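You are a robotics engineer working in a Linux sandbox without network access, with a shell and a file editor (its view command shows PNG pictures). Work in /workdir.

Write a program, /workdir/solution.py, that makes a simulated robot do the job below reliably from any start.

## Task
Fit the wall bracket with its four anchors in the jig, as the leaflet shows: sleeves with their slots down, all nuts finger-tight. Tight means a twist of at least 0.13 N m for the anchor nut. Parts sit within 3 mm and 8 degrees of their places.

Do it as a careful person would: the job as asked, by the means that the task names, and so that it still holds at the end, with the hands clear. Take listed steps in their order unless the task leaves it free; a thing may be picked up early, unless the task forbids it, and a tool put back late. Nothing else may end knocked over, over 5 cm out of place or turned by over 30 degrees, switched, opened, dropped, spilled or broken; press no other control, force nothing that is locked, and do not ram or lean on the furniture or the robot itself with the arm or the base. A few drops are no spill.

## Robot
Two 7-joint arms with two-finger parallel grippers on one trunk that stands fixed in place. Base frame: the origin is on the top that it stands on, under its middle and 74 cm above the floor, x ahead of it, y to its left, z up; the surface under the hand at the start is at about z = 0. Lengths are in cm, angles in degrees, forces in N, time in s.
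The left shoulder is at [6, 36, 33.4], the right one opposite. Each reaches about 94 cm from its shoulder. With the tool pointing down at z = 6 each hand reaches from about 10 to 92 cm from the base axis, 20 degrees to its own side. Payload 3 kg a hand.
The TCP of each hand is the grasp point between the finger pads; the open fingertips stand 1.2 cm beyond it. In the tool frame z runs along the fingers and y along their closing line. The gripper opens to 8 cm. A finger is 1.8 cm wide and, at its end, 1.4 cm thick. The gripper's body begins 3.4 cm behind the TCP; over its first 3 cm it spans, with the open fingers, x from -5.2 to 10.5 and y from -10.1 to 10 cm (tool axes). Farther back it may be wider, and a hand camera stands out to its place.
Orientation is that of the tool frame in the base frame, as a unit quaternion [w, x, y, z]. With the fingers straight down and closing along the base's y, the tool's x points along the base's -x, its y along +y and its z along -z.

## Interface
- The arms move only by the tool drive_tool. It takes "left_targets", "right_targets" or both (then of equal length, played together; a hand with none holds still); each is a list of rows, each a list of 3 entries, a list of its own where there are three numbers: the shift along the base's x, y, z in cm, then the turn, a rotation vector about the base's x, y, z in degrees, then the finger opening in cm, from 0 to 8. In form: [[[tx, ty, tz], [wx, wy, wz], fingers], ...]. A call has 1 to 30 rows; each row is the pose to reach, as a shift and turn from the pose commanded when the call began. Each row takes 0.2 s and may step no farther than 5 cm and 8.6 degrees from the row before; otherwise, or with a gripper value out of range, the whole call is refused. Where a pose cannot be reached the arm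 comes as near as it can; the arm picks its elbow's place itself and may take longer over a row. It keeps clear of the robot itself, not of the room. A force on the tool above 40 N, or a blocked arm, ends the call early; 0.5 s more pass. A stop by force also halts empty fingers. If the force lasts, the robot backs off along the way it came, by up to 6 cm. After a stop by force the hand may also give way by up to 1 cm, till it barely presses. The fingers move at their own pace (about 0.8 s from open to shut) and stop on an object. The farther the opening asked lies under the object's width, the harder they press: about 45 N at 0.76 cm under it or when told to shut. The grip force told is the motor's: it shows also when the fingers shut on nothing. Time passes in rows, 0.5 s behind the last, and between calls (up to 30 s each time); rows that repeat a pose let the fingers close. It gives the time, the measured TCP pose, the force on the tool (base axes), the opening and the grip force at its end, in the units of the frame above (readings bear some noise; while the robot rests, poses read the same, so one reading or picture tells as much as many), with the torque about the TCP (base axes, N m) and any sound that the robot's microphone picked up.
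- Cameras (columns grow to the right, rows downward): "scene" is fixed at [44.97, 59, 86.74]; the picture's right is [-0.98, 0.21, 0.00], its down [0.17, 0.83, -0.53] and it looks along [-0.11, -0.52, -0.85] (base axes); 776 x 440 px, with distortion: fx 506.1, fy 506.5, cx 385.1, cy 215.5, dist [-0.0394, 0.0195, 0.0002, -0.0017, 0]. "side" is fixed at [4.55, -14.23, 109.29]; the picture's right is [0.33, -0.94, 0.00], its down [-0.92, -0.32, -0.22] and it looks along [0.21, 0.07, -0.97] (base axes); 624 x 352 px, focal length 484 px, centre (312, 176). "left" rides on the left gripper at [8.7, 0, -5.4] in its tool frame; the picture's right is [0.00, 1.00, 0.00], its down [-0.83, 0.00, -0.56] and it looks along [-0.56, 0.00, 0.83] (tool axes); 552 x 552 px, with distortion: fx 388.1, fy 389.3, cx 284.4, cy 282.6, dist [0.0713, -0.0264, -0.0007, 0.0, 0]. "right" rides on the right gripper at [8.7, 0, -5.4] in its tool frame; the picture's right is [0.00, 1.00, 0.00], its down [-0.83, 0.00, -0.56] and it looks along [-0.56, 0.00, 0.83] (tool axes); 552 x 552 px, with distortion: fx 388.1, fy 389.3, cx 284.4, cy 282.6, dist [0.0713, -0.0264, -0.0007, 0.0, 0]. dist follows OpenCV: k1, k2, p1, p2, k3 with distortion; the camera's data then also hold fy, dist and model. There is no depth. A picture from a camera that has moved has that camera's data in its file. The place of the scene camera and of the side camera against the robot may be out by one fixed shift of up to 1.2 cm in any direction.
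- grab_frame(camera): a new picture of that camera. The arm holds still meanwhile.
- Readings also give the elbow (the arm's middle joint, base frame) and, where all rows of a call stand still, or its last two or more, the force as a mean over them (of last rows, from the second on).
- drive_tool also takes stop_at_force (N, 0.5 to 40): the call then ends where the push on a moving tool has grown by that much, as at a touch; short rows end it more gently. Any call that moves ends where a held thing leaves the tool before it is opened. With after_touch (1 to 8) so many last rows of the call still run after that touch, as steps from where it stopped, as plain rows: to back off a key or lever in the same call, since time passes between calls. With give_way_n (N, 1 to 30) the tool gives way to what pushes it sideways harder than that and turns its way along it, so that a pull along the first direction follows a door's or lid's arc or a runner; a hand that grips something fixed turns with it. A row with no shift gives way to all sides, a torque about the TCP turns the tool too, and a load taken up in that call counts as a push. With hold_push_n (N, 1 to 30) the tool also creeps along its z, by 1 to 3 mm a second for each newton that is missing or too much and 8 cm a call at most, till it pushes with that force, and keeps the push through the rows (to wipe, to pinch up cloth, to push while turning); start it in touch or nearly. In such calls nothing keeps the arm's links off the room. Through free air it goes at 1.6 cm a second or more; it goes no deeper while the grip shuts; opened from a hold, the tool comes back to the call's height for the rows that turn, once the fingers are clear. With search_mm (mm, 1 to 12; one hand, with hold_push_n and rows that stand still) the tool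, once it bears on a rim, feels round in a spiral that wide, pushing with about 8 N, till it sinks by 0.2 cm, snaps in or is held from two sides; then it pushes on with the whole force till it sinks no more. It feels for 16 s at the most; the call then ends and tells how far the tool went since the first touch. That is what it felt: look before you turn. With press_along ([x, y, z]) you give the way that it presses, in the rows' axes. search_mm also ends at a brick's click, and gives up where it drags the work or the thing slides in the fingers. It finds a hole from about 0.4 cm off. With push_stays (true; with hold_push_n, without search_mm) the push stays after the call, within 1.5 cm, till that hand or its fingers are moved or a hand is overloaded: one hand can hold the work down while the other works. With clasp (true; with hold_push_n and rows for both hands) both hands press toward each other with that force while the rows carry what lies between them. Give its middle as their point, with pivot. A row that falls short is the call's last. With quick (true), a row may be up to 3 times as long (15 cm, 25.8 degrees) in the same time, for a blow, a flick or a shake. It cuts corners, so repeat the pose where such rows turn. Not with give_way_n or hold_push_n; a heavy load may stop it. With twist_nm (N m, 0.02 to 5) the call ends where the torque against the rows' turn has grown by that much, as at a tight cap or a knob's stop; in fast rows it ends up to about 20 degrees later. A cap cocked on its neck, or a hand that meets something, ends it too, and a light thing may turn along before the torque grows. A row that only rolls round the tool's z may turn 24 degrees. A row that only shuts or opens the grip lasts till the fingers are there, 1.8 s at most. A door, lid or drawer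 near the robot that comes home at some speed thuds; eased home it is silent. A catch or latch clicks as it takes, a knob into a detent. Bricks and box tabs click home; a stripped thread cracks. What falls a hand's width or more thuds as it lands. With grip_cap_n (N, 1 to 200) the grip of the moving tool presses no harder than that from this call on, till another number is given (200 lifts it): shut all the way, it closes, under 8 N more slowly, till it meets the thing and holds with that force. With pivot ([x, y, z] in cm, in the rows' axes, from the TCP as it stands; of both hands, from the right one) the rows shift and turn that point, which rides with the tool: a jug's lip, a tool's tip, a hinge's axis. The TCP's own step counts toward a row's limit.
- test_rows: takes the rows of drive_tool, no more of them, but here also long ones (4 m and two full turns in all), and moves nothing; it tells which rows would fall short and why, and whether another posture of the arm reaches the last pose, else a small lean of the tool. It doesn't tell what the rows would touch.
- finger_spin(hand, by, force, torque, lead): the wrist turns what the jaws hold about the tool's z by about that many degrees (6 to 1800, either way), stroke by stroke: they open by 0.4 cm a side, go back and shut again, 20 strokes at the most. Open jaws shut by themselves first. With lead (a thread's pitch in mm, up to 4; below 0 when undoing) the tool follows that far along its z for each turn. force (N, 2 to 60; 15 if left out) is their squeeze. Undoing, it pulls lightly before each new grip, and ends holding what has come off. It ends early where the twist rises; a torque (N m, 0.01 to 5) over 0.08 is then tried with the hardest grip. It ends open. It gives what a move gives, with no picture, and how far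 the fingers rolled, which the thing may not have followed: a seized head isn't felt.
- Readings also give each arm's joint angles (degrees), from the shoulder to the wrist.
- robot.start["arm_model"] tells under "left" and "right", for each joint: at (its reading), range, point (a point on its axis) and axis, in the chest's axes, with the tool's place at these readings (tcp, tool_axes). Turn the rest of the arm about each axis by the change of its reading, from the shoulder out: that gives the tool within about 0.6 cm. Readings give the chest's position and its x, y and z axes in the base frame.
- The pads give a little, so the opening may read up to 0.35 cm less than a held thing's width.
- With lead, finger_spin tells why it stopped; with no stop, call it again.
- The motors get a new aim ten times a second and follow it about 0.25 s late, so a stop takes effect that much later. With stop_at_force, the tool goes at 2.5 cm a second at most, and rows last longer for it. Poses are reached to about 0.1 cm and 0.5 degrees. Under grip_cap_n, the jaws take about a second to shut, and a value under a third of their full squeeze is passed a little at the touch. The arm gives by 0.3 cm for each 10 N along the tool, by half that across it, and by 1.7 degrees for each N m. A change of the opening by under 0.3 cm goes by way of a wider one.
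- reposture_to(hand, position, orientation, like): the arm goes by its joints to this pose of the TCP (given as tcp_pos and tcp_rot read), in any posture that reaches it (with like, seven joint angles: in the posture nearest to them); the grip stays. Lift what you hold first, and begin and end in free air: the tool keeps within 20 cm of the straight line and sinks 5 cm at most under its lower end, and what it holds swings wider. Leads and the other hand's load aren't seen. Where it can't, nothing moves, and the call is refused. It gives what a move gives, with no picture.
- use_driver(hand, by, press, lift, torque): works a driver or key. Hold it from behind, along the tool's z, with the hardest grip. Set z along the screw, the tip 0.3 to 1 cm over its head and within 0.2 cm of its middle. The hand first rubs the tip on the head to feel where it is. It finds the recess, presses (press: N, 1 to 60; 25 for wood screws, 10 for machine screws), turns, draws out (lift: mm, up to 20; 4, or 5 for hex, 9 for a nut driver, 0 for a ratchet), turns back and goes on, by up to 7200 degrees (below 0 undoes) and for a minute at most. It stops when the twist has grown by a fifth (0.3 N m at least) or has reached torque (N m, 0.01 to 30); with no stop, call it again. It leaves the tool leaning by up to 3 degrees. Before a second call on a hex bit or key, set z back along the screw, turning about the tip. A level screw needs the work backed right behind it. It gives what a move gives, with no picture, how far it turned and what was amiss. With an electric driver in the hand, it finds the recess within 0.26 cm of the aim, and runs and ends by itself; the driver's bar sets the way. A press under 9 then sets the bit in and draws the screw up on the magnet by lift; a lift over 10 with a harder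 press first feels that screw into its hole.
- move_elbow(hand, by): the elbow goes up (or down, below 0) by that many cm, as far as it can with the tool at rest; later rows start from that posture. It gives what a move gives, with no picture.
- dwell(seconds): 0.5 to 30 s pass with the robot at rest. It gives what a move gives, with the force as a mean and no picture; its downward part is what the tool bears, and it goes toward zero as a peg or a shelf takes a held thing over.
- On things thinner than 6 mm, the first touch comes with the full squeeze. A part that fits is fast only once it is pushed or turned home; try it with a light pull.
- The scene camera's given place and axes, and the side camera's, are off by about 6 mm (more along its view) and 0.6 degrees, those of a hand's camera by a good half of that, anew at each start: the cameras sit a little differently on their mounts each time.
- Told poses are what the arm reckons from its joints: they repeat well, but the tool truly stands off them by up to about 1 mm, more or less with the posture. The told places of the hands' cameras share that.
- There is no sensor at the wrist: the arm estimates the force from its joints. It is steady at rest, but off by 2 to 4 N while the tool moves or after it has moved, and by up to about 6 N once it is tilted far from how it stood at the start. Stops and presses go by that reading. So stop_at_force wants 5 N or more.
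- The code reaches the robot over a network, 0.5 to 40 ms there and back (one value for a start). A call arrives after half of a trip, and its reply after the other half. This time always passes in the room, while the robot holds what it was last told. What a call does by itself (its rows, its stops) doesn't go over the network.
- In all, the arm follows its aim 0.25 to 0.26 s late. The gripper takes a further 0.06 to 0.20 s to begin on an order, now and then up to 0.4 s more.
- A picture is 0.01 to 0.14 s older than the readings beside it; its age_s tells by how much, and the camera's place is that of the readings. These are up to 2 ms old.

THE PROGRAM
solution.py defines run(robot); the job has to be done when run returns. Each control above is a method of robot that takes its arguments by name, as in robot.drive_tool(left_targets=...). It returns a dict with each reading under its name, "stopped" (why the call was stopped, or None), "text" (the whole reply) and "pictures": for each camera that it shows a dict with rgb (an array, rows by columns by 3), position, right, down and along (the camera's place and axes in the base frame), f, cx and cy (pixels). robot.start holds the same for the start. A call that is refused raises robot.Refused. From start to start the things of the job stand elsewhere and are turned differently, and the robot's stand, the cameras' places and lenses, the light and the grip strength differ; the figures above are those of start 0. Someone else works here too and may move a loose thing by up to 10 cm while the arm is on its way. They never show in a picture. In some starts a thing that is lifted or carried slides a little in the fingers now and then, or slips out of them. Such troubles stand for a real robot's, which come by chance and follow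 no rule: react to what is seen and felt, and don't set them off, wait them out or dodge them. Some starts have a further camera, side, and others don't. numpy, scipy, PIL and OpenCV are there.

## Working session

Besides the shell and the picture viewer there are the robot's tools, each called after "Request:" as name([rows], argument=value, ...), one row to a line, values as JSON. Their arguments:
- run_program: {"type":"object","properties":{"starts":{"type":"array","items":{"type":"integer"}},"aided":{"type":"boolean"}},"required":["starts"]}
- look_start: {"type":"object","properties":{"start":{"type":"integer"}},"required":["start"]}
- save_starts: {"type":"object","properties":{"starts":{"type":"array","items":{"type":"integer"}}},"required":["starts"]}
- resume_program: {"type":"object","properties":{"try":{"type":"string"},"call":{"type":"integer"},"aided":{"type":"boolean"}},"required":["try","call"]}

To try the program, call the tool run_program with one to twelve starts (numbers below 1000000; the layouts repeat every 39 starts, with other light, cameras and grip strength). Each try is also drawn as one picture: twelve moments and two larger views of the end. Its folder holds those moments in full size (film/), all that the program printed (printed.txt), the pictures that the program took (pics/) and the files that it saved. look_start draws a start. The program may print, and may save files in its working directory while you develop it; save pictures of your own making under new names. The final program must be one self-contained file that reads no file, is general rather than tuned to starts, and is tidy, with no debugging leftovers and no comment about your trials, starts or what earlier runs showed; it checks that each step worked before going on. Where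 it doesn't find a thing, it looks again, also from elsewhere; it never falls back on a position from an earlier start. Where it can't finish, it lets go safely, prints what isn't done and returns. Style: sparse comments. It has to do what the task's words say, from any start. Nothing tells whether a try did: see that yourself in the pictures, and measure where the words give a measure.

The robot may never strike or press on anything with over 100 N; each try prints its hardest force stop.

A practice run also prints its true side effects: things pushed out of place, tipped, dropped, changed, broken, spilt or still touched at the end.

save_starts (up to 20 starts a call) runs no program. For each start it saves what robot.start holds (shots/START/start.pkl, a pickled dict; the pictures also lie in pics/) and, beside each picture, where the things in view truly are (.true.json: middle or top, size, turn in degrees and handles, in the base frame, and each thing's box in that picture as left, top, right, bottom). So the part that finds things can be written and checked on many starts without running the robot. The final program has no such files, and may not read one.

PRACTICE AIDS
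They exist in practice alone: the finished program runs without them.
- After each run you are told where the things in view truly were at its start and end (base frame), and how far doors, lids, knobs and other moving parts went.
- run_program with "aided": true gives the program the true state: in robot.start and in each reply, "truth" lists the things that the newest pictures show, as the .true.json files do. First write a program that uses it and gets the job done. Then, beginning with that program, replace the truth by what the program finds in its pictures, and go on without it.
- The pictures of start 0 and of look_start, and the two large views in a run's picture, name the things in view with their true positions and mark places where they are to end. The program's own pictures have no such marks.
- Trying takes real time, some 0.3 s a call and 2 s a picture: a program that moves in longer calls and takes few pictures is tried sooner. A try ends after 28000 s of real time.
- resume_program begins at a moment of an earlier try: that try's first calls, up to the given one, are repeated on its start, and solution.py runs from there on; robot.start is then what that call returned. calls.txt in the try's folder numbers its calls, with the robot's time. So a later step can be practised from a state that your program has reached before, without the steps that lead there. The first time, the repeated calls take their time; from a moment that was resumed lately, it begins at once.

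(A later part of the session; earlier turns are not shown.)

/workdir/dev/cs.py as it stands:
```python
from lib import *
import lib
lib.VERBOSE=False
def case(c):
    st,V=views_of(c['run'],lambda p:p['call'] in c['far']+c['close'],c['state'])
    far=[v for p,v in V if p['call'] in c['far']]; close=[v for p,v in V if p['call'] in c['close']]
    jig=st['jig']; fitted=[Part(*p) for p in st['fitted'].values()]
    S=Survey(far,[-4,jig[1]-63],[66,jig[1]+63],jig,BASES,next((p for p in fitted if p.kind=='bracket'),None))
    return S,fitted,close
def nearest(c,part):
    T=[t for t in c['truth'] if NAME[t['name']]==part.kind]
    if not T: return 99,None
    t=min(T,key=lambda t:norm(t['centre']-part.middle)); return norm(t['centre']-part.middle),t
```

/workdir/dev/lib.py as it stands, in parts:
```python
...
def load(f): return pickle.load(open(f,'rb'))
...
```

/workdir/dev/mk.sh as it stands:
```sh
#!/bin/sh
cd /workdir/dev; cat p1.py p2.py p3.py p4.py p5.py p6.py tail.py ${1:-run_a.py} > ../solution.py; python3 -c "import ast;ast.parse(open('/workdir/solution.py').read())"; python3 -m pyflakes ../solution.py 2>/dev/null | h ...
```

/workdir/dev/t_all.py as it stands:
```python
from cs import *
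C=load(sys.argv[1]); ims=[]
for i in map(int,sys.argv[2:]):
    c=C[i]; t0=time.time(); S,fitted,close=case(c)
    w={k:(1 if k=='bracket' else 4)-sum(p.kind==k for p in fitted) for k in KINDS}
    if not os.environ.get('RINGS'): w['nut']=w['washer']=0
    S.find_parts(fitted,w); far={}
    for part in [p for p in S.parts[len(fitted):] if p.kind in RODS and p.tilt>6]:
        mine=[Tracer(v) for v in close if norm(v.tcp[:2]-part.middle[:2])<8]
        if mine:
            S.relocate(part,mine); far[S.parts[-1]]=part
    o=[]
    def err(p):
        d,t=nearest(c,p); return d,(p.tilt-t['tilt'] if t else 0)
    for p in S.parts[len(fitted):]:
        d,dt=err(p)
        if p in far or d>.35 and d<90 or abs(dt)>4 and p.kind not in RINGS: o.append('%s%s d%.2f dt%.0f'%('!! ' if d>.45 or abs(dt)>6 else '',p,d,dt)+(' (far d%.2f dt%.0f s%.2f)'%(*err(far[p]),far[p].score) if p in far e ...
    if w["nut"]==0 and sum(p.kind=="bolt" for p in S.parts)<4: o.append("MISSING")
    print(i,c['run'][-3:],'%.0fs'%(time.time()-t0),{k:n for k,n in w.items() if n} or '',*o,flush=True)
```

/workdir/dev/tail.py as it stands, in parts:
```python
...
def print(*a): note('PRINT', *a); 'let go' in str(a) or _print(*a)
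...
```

```bash
cd /workdir/dev; cat p5.py
```

```text
KINDS = ('bolt', 'sleeve', 'bracket', 'washer', 'nut')
GRIP_AT = {'bolt': 8.3, 'sleeve': 4.9, 'bracket': 3.1, 'washer': 0.125, 'nut': 0.5}
WIDTH = {'bolt': 1.12, 'sleeve': 1.57, 'bracket': 3.22, 'washer': 2.5, 'nut': 1.86}
SYMMETRY = {'bolt': 60, 'sleeve': 20, 'bracket': 180, 'washer': 20, 'nut': 20}
RELEASE = {'bolt': DECK, 'sleeve': 4.0, 'bracket': SEAT['bracket'], 'washer': 9.9, 'nut': TIP - 0.1}
PITCHES = {0: 0.0, 10: 0.7, -10: 0.7, 20: 1.0, -20: 1.2, 30: 1.5, 40: 2.0, 48: 2.5, 56: 3.0, 65: 3.8}
AIMS = ((0, 0), (0, 0), (0.13, 0), (-0.13, 0), (0, 0.12), (0, -0.12))
PAD, NARROW = np.array([0, 0, 0.3]), 0.7
CRUISE, SINK, FAR_SIDE, MOST_FOLDED = 2.3, 3.5, 69.0, 168.0
LEAD, NUT_HOLD, NUT_GAP, PRIED = 0.175, 1.42, 2.7, 1.95
# A nut's corners pry the fingers apart at about 0.009 N m for each newton of the squeeze.
SPIN_GRIP, TIGHTENING_GRIPS = 5, (14, 32)


class Site:
    """What stands where."""

    def __init__(self):
        self.jig, self.leaflet, self.boards = None, None, {}
        self.loose, self.fitted = [], {}
        self.lean = np.zeros((4, 3))

    def corners(self, kind):
        return [0] if kind == 'bracket' else range(4)

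    def vacant(self, kind):
        return [corner for corner in self.corners(kind) if (kind, corner) not in self.fitted]

    def due(self):
        """The kind of part whose turn it is, or None when all are in."""
        return next((kind for kind in KINDS if self.vacant(kind)), None)

    def covers(self, kind, corner):
        """The fitted places that lie over this one."""
        return [(k, c) for k, c in self.fitted if KINDS.index(k) > KINDS.index(kind) and (c == corner or 'bracket' in (k, kind))]

    def fit(self, part, corner):
        seat = self.seat(part.kind, corner)
        self.fitted[part.kind, corner] = Part('nut', at_height(part.pos, seat.pos[2]), rz(part.yaw)) if part.kind == 'nut' else seat

    def seat(self, kind, corner, jig=None, z=None):
        """A part in its place in the jig, on the bolts as they were last seen to stand."""
        jig = self.jig if jig is None else jig
        sockets = placed(CORNERS, jig)
        tips, yaw = sockets + self.lean * (kind != 'bolt'), jig[3] + 30 * (kind == 'bolt')
        if kind == 'bracket':
            arms, middle = sockets - sockets.mean(0), tips.mean(0)
            yaw += np.degrees(np.cross(arms, tips - middle)[:, 2].sum() / (arms ** 2).sum())
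        else:
            middle = tips[corner]
        return Part(kind, at_height(middle, (SEAT[kind] if z is None else z) + jig[2]), rz(yaw))

    def assembly(self, before):
        """The parts that may be in the jig by the time that one of this kind has its turn."""
        return [self.seat(kind, corner) for kind in KINDS[:max(1, KINDS.index(before))] for corner in self.corners(kind)]

    def parts(self):
        return self.loose + list(self.fitted.values())

    def cloud(self, without=None, parts=None):
        """Points on everything that the hand has to keep clear of."""
        parts = self.parts() if parts is None else parts
        points = [placed(JIG_POINTS, self.jig), MAST_POINTS] + [board_points(*board) for board in self.boards.items()]
        points += [] if self.leaflet is None else [leaflet_points(self.leaflet)]
        return np.vstack(points + [solid(part) for part in parts if part is not without])

    def height(self, R, gap, held=None):
        """The height of the TCP at which the hand and its load pass over all the work."""
        return max([TIP] + [solid(part)[:, 2].max() for part in self.parts() if part.top[2] > 5]) + CRUISE + lowest(R, gap, held)

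    def floor(self, part):
        """The level that the fingertips have to stay above."""
        bottom = solid(part)[:, 2].min()
        if part.kind == 'washer' and RAIL - 0.3 < bottom < RAIL + 0.5:
            return bottom - (RAIL - DECK)
        if part.tilt > 8 and not part.lying:
            return max(bottom, 0)
        return min((0.0, DECK, RAIL, 3.2, SEAT['washer']), key=lambda z: abs(z - bottom))

    def on_jig(self, part):
        return within(solid(part), self.jig, JIG_HALF).any()


class Grip:
    """One way of taking a part: the tool's pose, and the way there from above."""

    def __init__(self, arm, part, p, R, style, q, cost):
        self.arm, self.part, self.p, self.R, self.q, self.cost = arm, part, p, R, q, cost
        self.style, self.width, self.gap = style, style.width, style.width + style.slack
        self.held, self.route = self.gripped(part, p, R), None

    def gripped(self, part, p, R):
        """The part in the tool frame, once the closing fingers have turned it their way."""
        held = part.carried(-p @ R, R.T)
        if part.kind == 'washer' or abs(held.axis[1]) > 0.92:
            return held
        face = held.rot[:, 1] * held.rot[1, 1] if part.kind == 'bracket' else EY - held.axis * held.axis[1]
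        swing = turn(unit(np.cross(face, EY)), np.degrees(np.arctan2(norm(face[::2]), face[1])))
        return held.carried(PAD - swing @ PAD, swing)


# Yaws come with costs of their own. Shift moves the grip along the level, lift upward, back along the fingers, down along the part.
# A pinch has the fingertips on the floor. With a skew, the fingers turn a lying part by that angle as they close.
# With a roll, one finger is lower than the other.
Style = namedtuple('Style', 'cost pitch yaws width slack shift lift back down skew roll pinch', defaults=(1.4, 0, 0, 0, 0, 0, 0, False))
LAST_RESORT = 40
LEANS = ((50, 0, 0), (42, 0, 0.7), (-25, 180, 2.0), (-12, 180, 2.5), (0, 180, 3.0), (0, 0, 4.0), (25, 0, 4.0), (25, 180, 4.0),
         (35, 0, 4.5), (38, 180, 5.0), (50, 180, 5.0), (60, 0, 5.5), (60, 180, 6.0))


def skew_slack(width, skew):
    return NARROW + (width + 1.8 * abs(np.sin(np.radians(skew)))) / np.cos(np.radians(skew)) - width


def lying_styles(part):
    """Grips on a bolt or a sleeve that lies or leans; shallow and skew ones belong at its balance point."""
    width, balance_point = WIDTH[part.kind], 4 if part.kind == 'bolt' else 2
    downs = {down: 1.2 * abs(down - balance_point) for down in (0, 1, 2, 3, 4) + (5, 5.5) * (part.kind == 'bolt')}
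    styles = [Style(cost + 0.6 * down, pitch, [(yaw, 0)], width, down=down) for pitch, yaw, cost in LEANS for down in downs]
    styles += [Style(3 + cost + off, pitch, [(yaw, 0)], width, down=down, lift=0.4, back=0.55)
               for pitch, yaw, cost in LEANS for down, off in downs.items()]
    for skew in (25, -25, 45, -45, 60, -60) if part.tilt > 80 else ():
        yaws, cost, slack = [(skew, 0), (skew + 180, 0)], 6 + abs(skew) / 10, skew_slack(width, skew)
        styles += [Style(cost + pitch / 25 + 3 * lift + downs[down], pitch, yaws, width, slack, down=down, lift=lift, skew=skew)
                   for pitch in (0, 22, 38, 52) for down in list(downs)[::2] for lift in (0, 0.35)]
    if part.kind == 'sleeve':
        styles += [Style(6 + pitch / 25 + lift, pitch, [(90, 0), (270, 0)], LENGTH['sleeve'], lift=lift)
                   for pitch in (0, 20, 35, 48, 60) for lift in (0, 0.4)]
    return styles


def grip_styles(part, floor):
    width, both = WIDTH[part.kind], [(0, 0), (180, 0)]
    across = [(90, 0), (270, 0)]
    if part.kind == 'washer' and part.tilt > 20:
        styles = [Style(1 + cost, pitch, both, width, lift=lift) for pitch, cost in PITCHES.items() for lift in (0, 0.3)]
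    elif part.lying and part.kind == 'nut':
        styles = [Style(cost + abs(shift), pitch, both, 2.1, shift=shift)
                  for pitch, cost in ((45, 0), (30, 0.5), (0, 1.5)) for shift in (0, -0.6, 0.6)]
        styles += [Style(5 + lift, 0, across, LENGTH['nut'], lift=lift) for lift in (0, DECK)]
    elif part.lying:
        styles = lying_styles(part)
    elif part.kind == 'nut':
        yaws = [(a, (0.3, 0.9, 0.6, 0, 0.6, 0.9)[a // 10 % 6]) for a in range(0, 360, 10)]
        styles = [Style(cost + 3 * abs(shift), pitch, yaws, width, shift=shift)
                  for pitch, cost in PITCHES.items() if pitch < 50 for shift in (0, -0.55, 0.55)]
        styles += [Style(4 + 3 * abs(shift), pitch, yaws, width, shift=shift, lift=0.3)
                   for pitch in (0, 20, 40, 44) for shift in (0, -0.55, 0.55, -0.85)]
    elif part.kind == 'washer':
        yaws = [(a, 0) for a in range(0, 360, 8)]
        styles = [Style(1.2 + abs(pitch) / 5, pitch, yaws, width, lift=part.pos[2] - floor, pinch=True) for pitch in (0, 8, -8)]
        styles += [Style(4 + pitch / 10, pitch, yaws, width, shift=0.6, lift=part.pos[2] - floor, pinch=True) for pitch in (18, 30, 45)]
        styles += [Style(cost, pitch, yaws, width) for pitch, cost in PITCHES.items() if pitch < 50 and part.pos[2] > floor + 0.5]
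    else:
        yaws = both if part.kind == 'bracket' else [(a, 0) for a in range(0, 360, 12)]
        styles = [Style(cost, pitch, yaws, width) for pitch, cost in PITCHES.items() if abs(pitch) != 10 or part.kind == 'bracket']
        styles += [style._replace(cost=style.cost + 0.9, back=0.65) for style in styles if style.pitch >= 30 and part.kind != 'bracket']
    return styles + [style._replace(cost=style.cost + 1.2, slack=NARROW) for style in styles if not style.skew]


def scattered_styles(part, floor):
    """A wide scatter of grips that hold just well enough to get a part out of a tight place."""
    styles, kind, level = [], part.kind, abs(part.axis[2]) < 0.17
    count = 0 if kind == 'bracket' or kind in RODS and not part.lying else 2000 if kind in RODS else 600 if part.tilt > 20 else 200
    for lean, a, b, c, d, e in np.random.default_rng(0).uniform(-1, 1, (count, 6)):
        style = Style(LAST_RESORT + 1, 15 + 43 * lean, [(yaw + 5 * a, 0) for yaw in range(0, 360, 10)], WIDTH[kind], NARROW, 0.8 * b)
        depth = min(part.middle[2] - floor, 0.5)
        if part.lying and e > {'sleeve': 0.7, 'nut': 0}.get(kind, 1):
            style = style._replace(yaws=[(90 + 8 * a, 0), (270 + 8 * a, 0)], width=LENGTH[kind], slack=1.1, shift=0.4 * b)
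        elif kind in RODS:
            skew, low = a * abs(a) ** 0.5 * (60 if level else 20), 1.8 if kind == 'bolt' else 0.0
            along, width = (0.3, 1.95) if kind == 'bolt' and e > 0.85 else (low + (LENGTH[kind] - low) * (b + 1) / 2, style.width)
            style = Style(style.cost + abs(skew) / 20 + abs(along - LENGTH[kind] / 2) / 2, style.pitch, [(skew, 0), (skew + 180, 0)],
                          width, skew_slack(width, skew), back=0.6 * max(d, 0) * (not level), down=GRIP_AT[kind] - along, skew=skew)
            depth = min((part.pos + along * part.axis)[2] - floor - 0.25, 0.55)
        elif part.tilt > 20:
            style = style._replace(yaws=[(20 * a, 0), (180 + 20 * a, 0)], width=max(style.width, 2.1), shift=0.5 * b)
        elif kind == 'washer':
            style, depth = style._replace(shift=0.7 * np.sign(style.pitch) * abs(b), lift=part.pos[2] - floor, pinch=True), 0
        lift = max(d, 0) * 0.7 * depth
        roll = np.degrees(c * (depth - lift) / ((style.width + style.slack) / 2 + 1.4))
        styles.append(style._replace(cost=style.cost + 6 * lift + abs(roll) / 4, lift=style.lift + lift, roll=roll))
    return styles


def is_exact(part, style):
    """Whether a grip holds a part well enough to fit it without taking it anew."""
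    if part.kind == 'nut':
        return not (style.pitch or style.lift or part.tilt > 4)
    if part.kind in RODS and part.lying:
        return not (style.skew or style.lift or style.width > 5) and abs((tool(part.yaw + style.yaws[0][0], style.pitch).T @ part.axis)[0]) < 0.8
    return True


def grip_point(part, R, style, floor):
    """Where the TCP is to be."""
    inside = np.array([0, 0, 0.85]) if part.kind in RINGS and part.tilt <= 20 else PAD + style.back * UP
    p = (part.middle if style.width > 5 else part.pos + part.axis * (GRIP_AT[part.kind] - style.down)) - R @ inside
    short = floor + style.lift + 0.15 + np.abs(R[2]) @ [0.9, (style.width + style.slack) / 2 + 1.4, 1.2] - p[2]
    corner = np.clip(R[2, 0], -0.6, 0.6) * (short > 0 and part.kind == 'nut')
    return p + max(short, 0) * UP + unit(at_height(R[:, 0], 0)) * (style.shift + 0.7 * corner)


def at_rest(part):
    """How a part comes to rest that is let go of just over the table."""
    if abs(part.axis[2]) > (0.9 if part.kind in RODS else 0.55):
        return Part(part.kind, at_height(part.middle, 0), rz(heading(part.rot[:, 0])))
    return laid(part.kind, part.middle, heading(part.axis))


def samples(route, step=1.5):
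    return np.vstack([route[:1]] + [np.linspace(a, b, int(norm(b - a) / step) + 2)[1:] for a, b in zip(route, route[1:])])


def hover(route):
    """The point of a grip's way from which the part is looked at closely."""
    return route[1] + unit(route[2] - route[1]) * max(0.3, 3.2 - norm(route[1] - route[0]))


def foremost(p, R, gap):
    return (p[:, :1] + R[:, 0] @ hand_corners(gap).T).max(1)


def has_room(cloud, part):
    """Whether a part can lie in its place without running into the cloud."""
    points = solid(part)
    cloud = cloud[(cloud[:, 2] > points[:, 2].min() + 0.3) & (cloud[:, 2] < points[:, 2].max() + 2.5)]
    return not len(cloud) or cKDTree(cloud[:, :2]).query(points[:, :2])[0].min() > 0.3


def load_is_clear(cloud, held, p, R):
    """Whether a held part passes over the cloud at all these poses."""
    points = (solid(held)[::3] @ R.transpose(0, 2, 1) + p[:, None]).reshape(-1, 3)
    cloud = cloud[cloud[:, 2] > points[:, 2].min() - 0.2]
    return not len(cloud) or cKDTree(cloud * [1, 1, 0.7]).query(points * [1, 1, 0.7])[0].min() > 0.6


class Planner:
    """Chooses arms, grips and ways."""

    def __init__(self, site, arms):
        self.site, self.arms = site, arms
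        self.failed, self.barred, self.shunned = [], [], []

    def rate(self, arm, p, R, gap, cloud, seed=None):
        q, cost = arm.rate(p, R, gap, cloud, seed)
        cost[foremost(p, R, gap) > FAR_SIDE] = np.inf
        for grips, near, alike in ((self.failed, 0.4, 2.5), (self.barred, 1.2, np.inf)):
            for grip in (grip for grip in grips if grip.arm is arm):
                cost += np.where(norm(p - grip.p) < 2, np.where(norm(rotvec(R @ grip.R.T)) < 14, alike, near), 0)
        return q, cost

    def grips(self, part, cloud, style):
        """The grips of one style that the hand has room for and an arm can reach."""
        start = part.yaw if part.kind in ('bracket', 'nut') else heading(part.axis) * (part.tilt > 20)
        R = np.array([tool(start + yaw, style.pitch) for yaw, _ in style.yaws]) @ turn(EX, style.roll)
        p = np.array([grip_point(part, rotation, style, self.site.floor(part)) for rotation in R])
        roomy = np.nonzero(hand_room(cloud, p, R, style.width, 0.1) > 0)[0]
        for arm in self.arms if len(roomy) else ():
            for k, q, cost in zip(roomy, *self.rate(arm, p[roomy], R[roomy], style.width + style.slack, cloud)):
                cost += style.cost + style.yaws[k][1] + 0.4 * arm.parked + np.abs(q - arm.joints()).max() / 400
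                grip = Grip(arm, part, p[k], R[k], style, q, cost)
                if np.isfinite(cost) and (not style.skew or abs(part.axis[2]) > 0.17 or has_room(cloud, grip.held.carried(p[k], R[k]))):
                    yield grip

    def way_up(self, grip, cloud):
        """Finds the grip's way between the part and the travelling height."""
        arm, part, p, R = grip.arm, grip.part, grip.p, grip.R
        lift = p + UP * (0.6 if part.lying or part.pos[2] < 0.6 else {'bolt': 2.6, 'sleeve': 1.9}.get(part.kind, 0.6))
        top, outward = self.site.height(R, grip.gap, grip.held), unit(at_height(p - arm.base, 0))
        crowd = np.vstack([cloud, solid(part)])
        ways = [(way, 12) for way in (UP, -R[:, 2], unit(UP + outward), unit(UP + 2.2 * outward))]
        if grip.cost > LAST_RESORT:
            ways += [(unit(UP + slant * aside), length) for slant in (0.4, 1.2, 4) for length in (5, 12) for aside in around(8)]
        for way, length in ways:
            bend = lift + way * min(length, (top - lift[2]) / way[2])
            route = np.array([p, lift, bend, at_height(bend, top)])
            path = samples(route)
            turns = np.tile(R, (len(path), 1, 1))
            if arm.body_room(path, turns).min() <= 0 or any(hand_room(crowd, point[None], R[None], grip.gap, 0.1)[0] <= 0 for point in path):
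                continue
            q, cost = self.rate(arm, path, turns, grip.gap, crowd, grip.q)
            aloft = path[:, 2] > lift[2] + 0.01
            if np.isfinite(cost).all() and (way[2] > 0.999 or load_is_clear(cloud, grip.held, path[aloft], turns[aloft])):
                grip.route, grip.q = route, q[-1]
                return True
        return False

    def best_grip(self, parts, usable=lambda grip: True, scenery=None, limit=LAST_RESORT, exact=False):
        """The cheapest grip on any of the parts that has a way up and is usable."""
        choice = grip_styles if limit <= LAST_RESORT else scattered_styles
        styles = [(style, part) for part in parts for style in choice(part, self.site.floor(part))
                  if style.cost < limit and (not exact or is_exact(part, style))]
        styles.sort(key=lambda pair: pair[0].cost)
        clouds, waiting = {part: self.site.cloud(part, scenery) for part in parts}, []
        for (style, part), bound in zip(styles, [style.cost for style, _ in styles[1:]] + [limit]):
            waiting = sorted(waiting + list(self.grips(part, clouds[part], style)), key=lambda grip: grip.cost)
            while waiting and waiting[0].cost < min(bound + 0.4 * (bound > style.cost), limit):
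                grip = waiting.pop(0)
                if self.way_up(grip, clouds[grip.part]) and usable(grip):
                    return grip
        return None

    def deliveries(self, arm, held, p, R, cloud, extra):
        """Those poses at which a held part can be let go of, the best first, with the posture at the travelling height."""
        gap = max(WIDTH[held.kind], abs(held.axis[1]) * LENGTH[held.kind]) + 0.8
        q, cost = self.rate(arm, p, R, gap, cloud)
        cost = cost + extra + np.abs(q - arm.joints()).max(1) / 300
        if held.kind == 'nut' and p[0, 2] > TIP:
            cost += arm.roll_left(q, 1) / 50 + np.where(q[:, 3] > MOST_FOLDED, np.inf, 0)
        for k in np.argsort(cost)[:min(np.isfinite(cost).sum(), 8)]:
            path = samples(np.array([p[k], at_height(p[k], self.site.height(R[k], gap, held))]), 2.5)
            turns = np.tile(R[k], (len(path), 1, 1))
            postures, costs = self.rate(arm, path, turns, gap, cloud, q[k])
            if np.isfinite(costs).all() and (held.kind != 'bracket' or p[k, 2] > TIP or load_is_clear(cloud, held, path, turns)):
                yield p[k], R[k], postures[-1]

    def insertion(self, arm, held, corner, without=None):
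        """How a held part is brought into its place, or None."""
        seat = self.site.seat(held.kind, corner, arm.jig, RELEASE[held.kind])
        options = list(itertools.product((0, 1.5, 3.0) if held.kind == 'sleeve' else (0,), range(0, 360, SYMMETRY[held.kind])))
        R, higher = np.array([rz(a) @ seat.rot @ held.rot.T for _, a in options]), np.array(options)[:, 0]
        p = seat.pos - R @ held.pos + np.outer(higher, UP)
        return next(self.deliveries(arm, held, p, R, self.site.cloud(without), higher / 2), None)

    def nut_grip(self, nut):
        """The arm, posture and pose in which to take a nut on its bolt, with room to turn it."""
        R = np.array([tool(nut.yaw + 30 + a) for a in range(0, 360, 60)])
        p, options = np.tile(nut.pos + NUT_HOLD * UP, (6, 1)), []
        cloud = self.site.cloud(parts=self.site.loose + [part for part in self.site.fitted.values() if part.kind != 'washer'])
        for arm in self.arms:
            q, cost = self.rate(arm, p, R, NUT_GAP, cloud)
            cost += 2 * arm.parked + 5 * (arm.roll_left(q, -1) < 120) + 5 * (q[:, 3] > MOST_FOLDED) + np.abs(q - arm.joints()).max(1) / 200
            options += [(cost[k], arm, q[k], p[k], R[k]) for k in np.nonzero(np.isfinite(cost))[0]]
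        if not options:
            raise Trouble('no hand can get at a nut on its bolt')
        return min(options, key=lambda option: option[0])[1:]

    def serving(self, kind):
        """The arms that reach the next place for a kind of part with their fingers down."""
        seat = self.site.seat(kind, self.site.vacant(kind)[0])
        p, R = np.tile(at_height(seat.pos, TIP + 1), (4, 1)), np.array([tool(yaw) for yaw in range(0, 360, 90)])
        postures = (arm.kin.solve(p, R, arm.seeds(p, R), 24) for arm in self.arms)
        return [arm for arm, (q, solved) in zip(self.arms, postures) if (solved & (q[:, 3] < MOST_FOLDED)).any()] or self.arms

    def free_spots(self, arm, size, near, without, shared):
        """Open places on the table within the arm's easy reach, and if shared within the other's too; the best ones first."""
        site = self.site
        spots = lattice((20, 2), (50, 2), (0, 1)) + at_height(site.jig, 0)
        cloud = site.cloud(without)
        low, tall = (cKDTree(cloud[cloud[:, 2] > z, :2]).query(spots[:, :2])[0] for z in (0.05, 4.0))
        assembly = norm(np.maximum(np.abs((spots - at_height(site.jig, 0)) @ rz(site.jig[3]))[:, :2] - PLATE_HALF, 0))
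        own, other = (norm(spots[:, :2] - one.base[:2]) for one in (arm, arm.other))
        cost = (norm(spots - near) / 40 + np.clip(size + 3.5 - low, 0, 9) + np.clip(8 - tall, 0, 9) / 2
                + np.clip(10 - assembly, 0, 9) / 2 + np.clip(30 - own, 0, 99) / 2 + np.clip(own - 62, 0, 99) / 4
                + np.clip(24 - other, 0, 99) / 2 + np.clip(20 - spots[:, 0], 0, 99) / 4)
        if shared:
            cost += np.clip(30 - other, 0, 99) / 2 + np.clip(other - 62, 0, 99) / 4
        cost[(low < size + 1.2) | (assembly < 6)] = np.inf
        for place in self.shunned:
            cost[norm(spots - place) < 13 + size] = np.inf
        chosen = []
        for k in np.argsort(cost)[:min(np.isfinite(cost).sum(), 250)]:
            if all(norm(spots[k] - spot) > 5 for spot in chosen):
                chosen.append(spots[k])
        return chosen[:8]

    def placings(self, arm, held, pitches, near, without, flat):
        """For one free spot after another, ways to set a held part down at one of the pitches, each with the part at rest."""
        R = np.array([tool(yaw, pitch) for pitch in pitches for yaw in range(0, 360, 30)])
        drop = np.maximum(lowest(R, WIDTH[held.kind] + 0.8) + 0.08, -(R[:, 2] @ solid(held).T).min(1))
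        size = 8.5 if held.kind == 'bracket' else max(1.5, flat * LENGTH[held.kind] / 2)
        cloud = self.site.cloud(without)
        for spot in self.free_spots(arm, size, near, without, not flat and arm not in self.serving(held.kind)):
            p = np.c_[spot[:2] - (R @ held.middle)[:, :2], drop]
            for found in itertools.islice(self.deliveries(arm, held, p, R, cloud, np.repeat(list(pitches.values()), 12)), 8 if flat else 1):
                yield found, at_rest(held.carried(*found[:2]))

    def deposit(self, arm, held, near, without=None):
        """Where and how to set a held part down, as upright as the hand can turn it, so that it is easy to take again."""
        site, ring, serving = self.site, held.kind in RINGS, self.serving(held.kind)
        natural = wrap(np.degrees(np.arctan2(held.axis[0], -held.axis[2])), 180 if ring else 360)
        attitudes = [({pitch: 2 + abs(pitch - natural) / 15 for pitch in (-25, -12, 0, 25, 45) if ring} | {natural: 0}, False)]
        if abs(held.axis[1]) > 0.7:
            attitudes = [({0: 0}, True)]
        elif abs(natural) > 30 and held.kind in RODS:
            level = wrap(natural + 90, 180)
            attitudes += [({np.clip(level, -24, 55): 3, level: 0}, True)] * bool(-45 < level < 80)
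        later = site.assembly(held.kind) + [part for part in site.loose if part is not without and KINDS.index(part.kind) > KINDS.index(held.kind)]
        best, limit = None, 8.0
        for pitches, flat in attitudes:
            for found, part in self.placings(arm, held, pitches, near, without, flat):
                again = self.best_grip([part], lambda grip: part.lying or grip.arm in serving, later, limit, exact=part.kind in RODS)
                if again and again.cost < 1.4 + 1.2 * (part.kind == 'washer'):
                    return found
                if again or not best:
                    best, limit = found, again.cost if again else limit
            if limit < 4:
                break
        return best

    def line(self, arm, start, goal, cloud, sag=np.inf):
        """The tool's poses on the joints' straight way, lifted by sag at most to pass over the work; None where it isn't clear."""
        q = np.linspace(start, goal, int(np.abs(goal - start).max()) + 2)
        p, R = arm.kin.forward(q)[:2]
        lift = np.maximum(self.site.height(R, arm.opening, arm.held) - p[:, 2], 0)
        p[:, 2] += lift
        steps = np.maximum(norm(np.diff(p, axis=0)) / 3.8, norm(rotvec(R[1:] @ R[:-1].transpose(0, 2, 1))) / 7.0)
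        k = np.unique(np.searchsorted(np.cumsum(steps), np.arange(1, steps.sum() - 0.3, 0.95)))
        q, p, R = q[k], p[k], R[k]
        if not len(k) or (lift.max() <= sag and min(arm.body_room(p, R).min() + 0.3, arm.link_room(q, cloud).min() + 1) > 0
                          and hand_room(cloud, p, R, arm.opening).min() > 0 and foremost(p, R, arm.opening).max() < FAR_SIDE + 1
                          and (arm.held is None or load_is_clear(cloud, arm.held, p, R))):
            return list(zip(p, R))
        return None

    def flight(self, arm, goal):
        """Tool poses that lead high over the work to a posture, or None."""
        cloud, start = self.site.cloud(), arm.nominal()
        for via in ([], [arm.hub(start)], [arm.hub(goal)], [arm.hub(start), arm.hub(goal)], [arm.hub(start, 0), arm.hub(goal, 0)]):
            stops = [start, *via, goal]
            legs = [self.line(arm, a, b, cloud) for a, b in zip(stops, stops[1:])]
            if all(leg is not None for leg in legs):
                return sum(legs, [])
        return None

    def aloft(self, arm, q, cloud):
        """A posture and its pose over that of q, high enough for a move by the joints, or None."""
        p, R = arm.kin.forward(q)[:2]
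        p[:, 2] = np.maximum(p[:, 2], self.site.height(R, arm.opening, arm.held) + SINK)
        for out in (0, 5, -5):
            place = p + out * unit(at_height(p[0] - arm.base, 0))
            posture, solved = arm.kin.solve(place, R, q, 24)
            if solved[0] and arm.body_room(place, R)[0] > 0 and hand_room(cloud, place, R, arm.opening)[0] > 0:
                return posture[0], place[0], R[0]
        return None

    def swing(self, arm, goal):
        """The two ends of a clear move by the joints, or None."""
        cloud = self.site.cloud()
        ends = [self.aloft(arm, q, cloud) for q in (arm.joints(), goal)]
        return ends if all(ends) and self.line(arm, ends[0][0], ends[1][0], cloud, 0) is not None else None
```

```bash
cd /workdir/dev; python3 - <<'E'
import pickle
for f in ('all24.pkl','all25.pkl'):
    print(f,len(pickle.load(open(f,'rb'))))
E
(RINGS=1 timeout 400 python3 t_all.py all25.pkl $(seq 0 3 60) > a.txt 2>&1 & RINGS=1 timeout 400 python3 t_all.py all24.pkl $(seq 1 3 60) > b.txt 2>&1; wait); cut -c1-260 a.txt b.txt
```

```text
all24.pkl 111
all25.pkl 76
0 509 7s  !! <nut [ 17.19 -29.43   0.46] y15 t0 s0.80> d15.51 dt0
3 509 15s  !! <nut [ 17.23 -29.43   0.42] y16 t0 s0.77> d15.49 dt0 <bolt [22.22 10.97  0.7 ] y82 t92 s0.66> d0.10 dt-0 (far d0.16 dt-0 s0.68)
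6 509 11s  !! <nut [ 17.24 -29.42   0.45] y17 t0 s0.77> d15.48 dt0 <sleeve [35.31 38.38  0.87] y-122 t90 s0.62> d0.25 dt0 (far d0.29 dt0 s0.63)
9 514 8s {'nut': 1} !! <nut [15.72 -4.29  0.39] y30 t0 s0.75> d8.59 dt0
12 514 18s  !! <nut [15.69 -4.21  0.38] y30 t0 s0.72> d8.52 dt0 <bolt [17.63 13.73  0.6 ] y-90 t92 s0.60> d0.24 dt-0 (far d0.18 dt-1 s0.63)
15 514 5s  !! <nut [15.7  -4.32  0.37] y32 t0 s0.75> d8.62 dt0 !! <washer [ 26.64 -14.68   1.33] y0 t0 s0.64> d0.48 dt-23
18 514 5s {'washer': 1} !! <nut [36.23 -4.96  0.9 ] y80 t90 s0.52> d17.10 dt90
21 514 5s  !! <nut [36.25 -4.88  0.89] y77 t90 s0.49> d17.05 dt90
24 514 5s  !! <nut [36.67 -4.96  0.93] y79 t90 s0.49> d17.24 dt90
27 514 4s  !! <nut [36.68 -4.99  0.93] y81 t90 s0.48> d17.27 dt90
30 519 17s  !! <nut [  7.77 -21.44   0.43] y47 t0 s0.78> d29.37 dt0 <bolt [24.03 -4.36  1.85] y-180 t93 s0.65> d0.15 dt-0 (far d0.15 dt-0 s0.65)
33 519 10s  !! <nut [  7.77 -21.46   0.42] y28 t0 s0.74> d29.38 dt0
36 519 5s {'nut': 1}
39 523 7s  !! <nut [ 38.38 -11.08   0.57] y-3 t0 s0.74> d12.50 dt0
42 523 7s  !! <nut [ 38.33 -11.1    0.49] y-2 t0 s0.74> d12.46 dt0
45 523 16s  !! <nut [ 38.33 -11.06   0.57] y-5 t0 s0.66> d12.48 dt0 <sleeve [29.83 -5.11  0.95] y-57 t90 s0.57> d0.38 dt0 (far d0.92 dt-5 s0.50)
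48 528 8s  !! <nut [ 21.26 -43.3    0.54] y29 t0 s0.78> d39.78 dt0
51 528 10s  !! <nut [ 21.24 -43.33   0.55] y29 t0 s0.74> d39.81 dt0 <sleeve [ 52.43 -42.12   1.03] y-123 t89 s0.63> d0.39 dt-1 (far d0.07 dt0 s0.61)
54 533 18s  !! <nut [13.16 -6.24  0.38] y6 t0 s0.79> d6.94 dt0 <bolt [21.28 36.17  5.97] y144 t23 s0.53> d0.32 dt4 (far d0.32 dt4 s0.49) <sleeve [29.07 36.85  0.9 ] y174 t88 s0.68> d0.11 dt-2 (far d0.12 dt0 s0.63)
57 533 18s  !! <nut [13.2  -6.22  0.42] y13 t0 s0.81> d6.90 dt0 <bolt [17.84 37.64  2.53] y146 t116 s0.57> d0.16 dt-0 (far d0.15 dt-1 s0.57) <sleeve [29.14 36.83  0.68] y172 t90 s0.66> d0.15 dt0 (far d0.11 dt0 s0.68)
60 533 19s  !! <nut [13.19 -6.23  0.38] y11 t0 s0.78> d6.92 dt0 <bolt [17.84 37.61  2.54] y147 t116 s0.57> d0.17 dt-0 (far d0.17 dt-0 s0.57) <sleeve [29.1  36.84  0.74] y171 t88 s0.71> d0.09 dt-2 (far d0.09 dt0 s0.65)
1 431 8s  !! <nut [ 17.21 -29.33   0.47] y16 t0 s0.78> d15.40 dt0
4 431 19s  !! <nut [ 17.21 -29.35   0.49] y17 t0 s0.79> d15.42 dt0 <bolt [21.6  10.06  2.38] y139 t70 s0.61> d0.12 dt0 (far d0.15 dt1 s0.64) <bolt [39.69  0.54  1.46] y13 t101 s0.64> d0.06 dt-1 (far d0.04 dt-1 s0.59)
7 431 8s  !! <nut [ 17.23 -29.35   0.48] y16 t0 s0.76> d15.42 dt0
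10 431 10s  !! <nut [ 17.22 -29.36   0.45] y15 t0 s0.77> d15.43 dt0
13 432 16s  <bolt [23.32 34.18  5.85] y-17 t23 s0.50> d0.40 dt5 !! <nut [32.09  0.25  0.44] y0 t0 s0.76> d8.19 dt0 <bolt [32.02 21.52  1.89] y-73 t92 s0.62> d0.16 dt0 (far d0.25 dt0 s0.67)
16 432 17s  !! <nut [32.1   0.26  0.48] y-4 t0 s0.74> d8.20 dt0 <bolt [23.34 33.98  6.01] y-12 t22 s0.50> d0.30 dt4 (far d0.25 dt5 s0.43)
19 432 10s {'sleeve': 1} !! <nut [32.09  0.25  0.48] y-2 t0 s0.77> d8.19 dt0
22 432 11s {'sleeve': 1} !! <nut [32.09  0.26  0.49] y-1 t0 s0.77> d8.19 dt0
25 436 7s  !! <nut [15.69 -4.06  0.44] y32 t0 s0.79> d8.36 dt0
28 436 17s {'bolt': 1, 'sleeve': 1, 'washer': 1} !! <nut [15.66 -4.04  0.41] y33 t0 s0.80> d8.34 dt0 MISSING
31 444 8s  !! <nut [16.72 -4.85  0.44] y-5 t0 s0.80> d11.25 dt0
34 444 8s  !! <nut [16.74 -4.82  0.4 ] y49 t0 s0.79> d11.22 dt0
37 445 10s  !! <nut [ 38.26 -11.09   0.49] y-3 t0 s0.76> d12.41 dt0
40 445 14s  !! <nut [ 38.27 -11.07   0.48] y-4 t0 s0.71> d12.43 dt0 <bolt [30.16 31.21  1.31] y49 t85 s0.60> d0.11 dt0 (far d0.39 dt5 s0.57)
43 445 10s  !! <nut [ 38.27 -11.09   0.45] y-6 t0 s0.75> d12.42 dt0
46 448 8s  !! <nut [ 15.8  -24.88   0.42] y17 t0 s0.80> d11.78 dt0
49 448 8s  !! <nut [44.1  15.99  0.57] y32 t0 s0.72> d32.82 dt0
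52 448 7s  !! <nut [44.07 15.98  0.57] y30 t0 s0.77> d6.02 dt0
55 448 7s  !! <nut [44.1  15.93  0.52] y31 t0 s0.74> d6.07 dt0
58 449 16s  <bolt [23.51 11.45  1.3 ] y-130 t100 s0.65> d0.18 dt-1 (far d0.23 dt-1 s0.66) <sleeve [48.42 46.15  0.89] y91 t90 s0.65> d0.33 dt-0 (far d0.41 dt0 s0.62)
```

```bash
cd /workdir/dev; ./mk.sh run_s.py; mkdir -p bak26; cp p?.py bak26/
```

```text
(no output)
```

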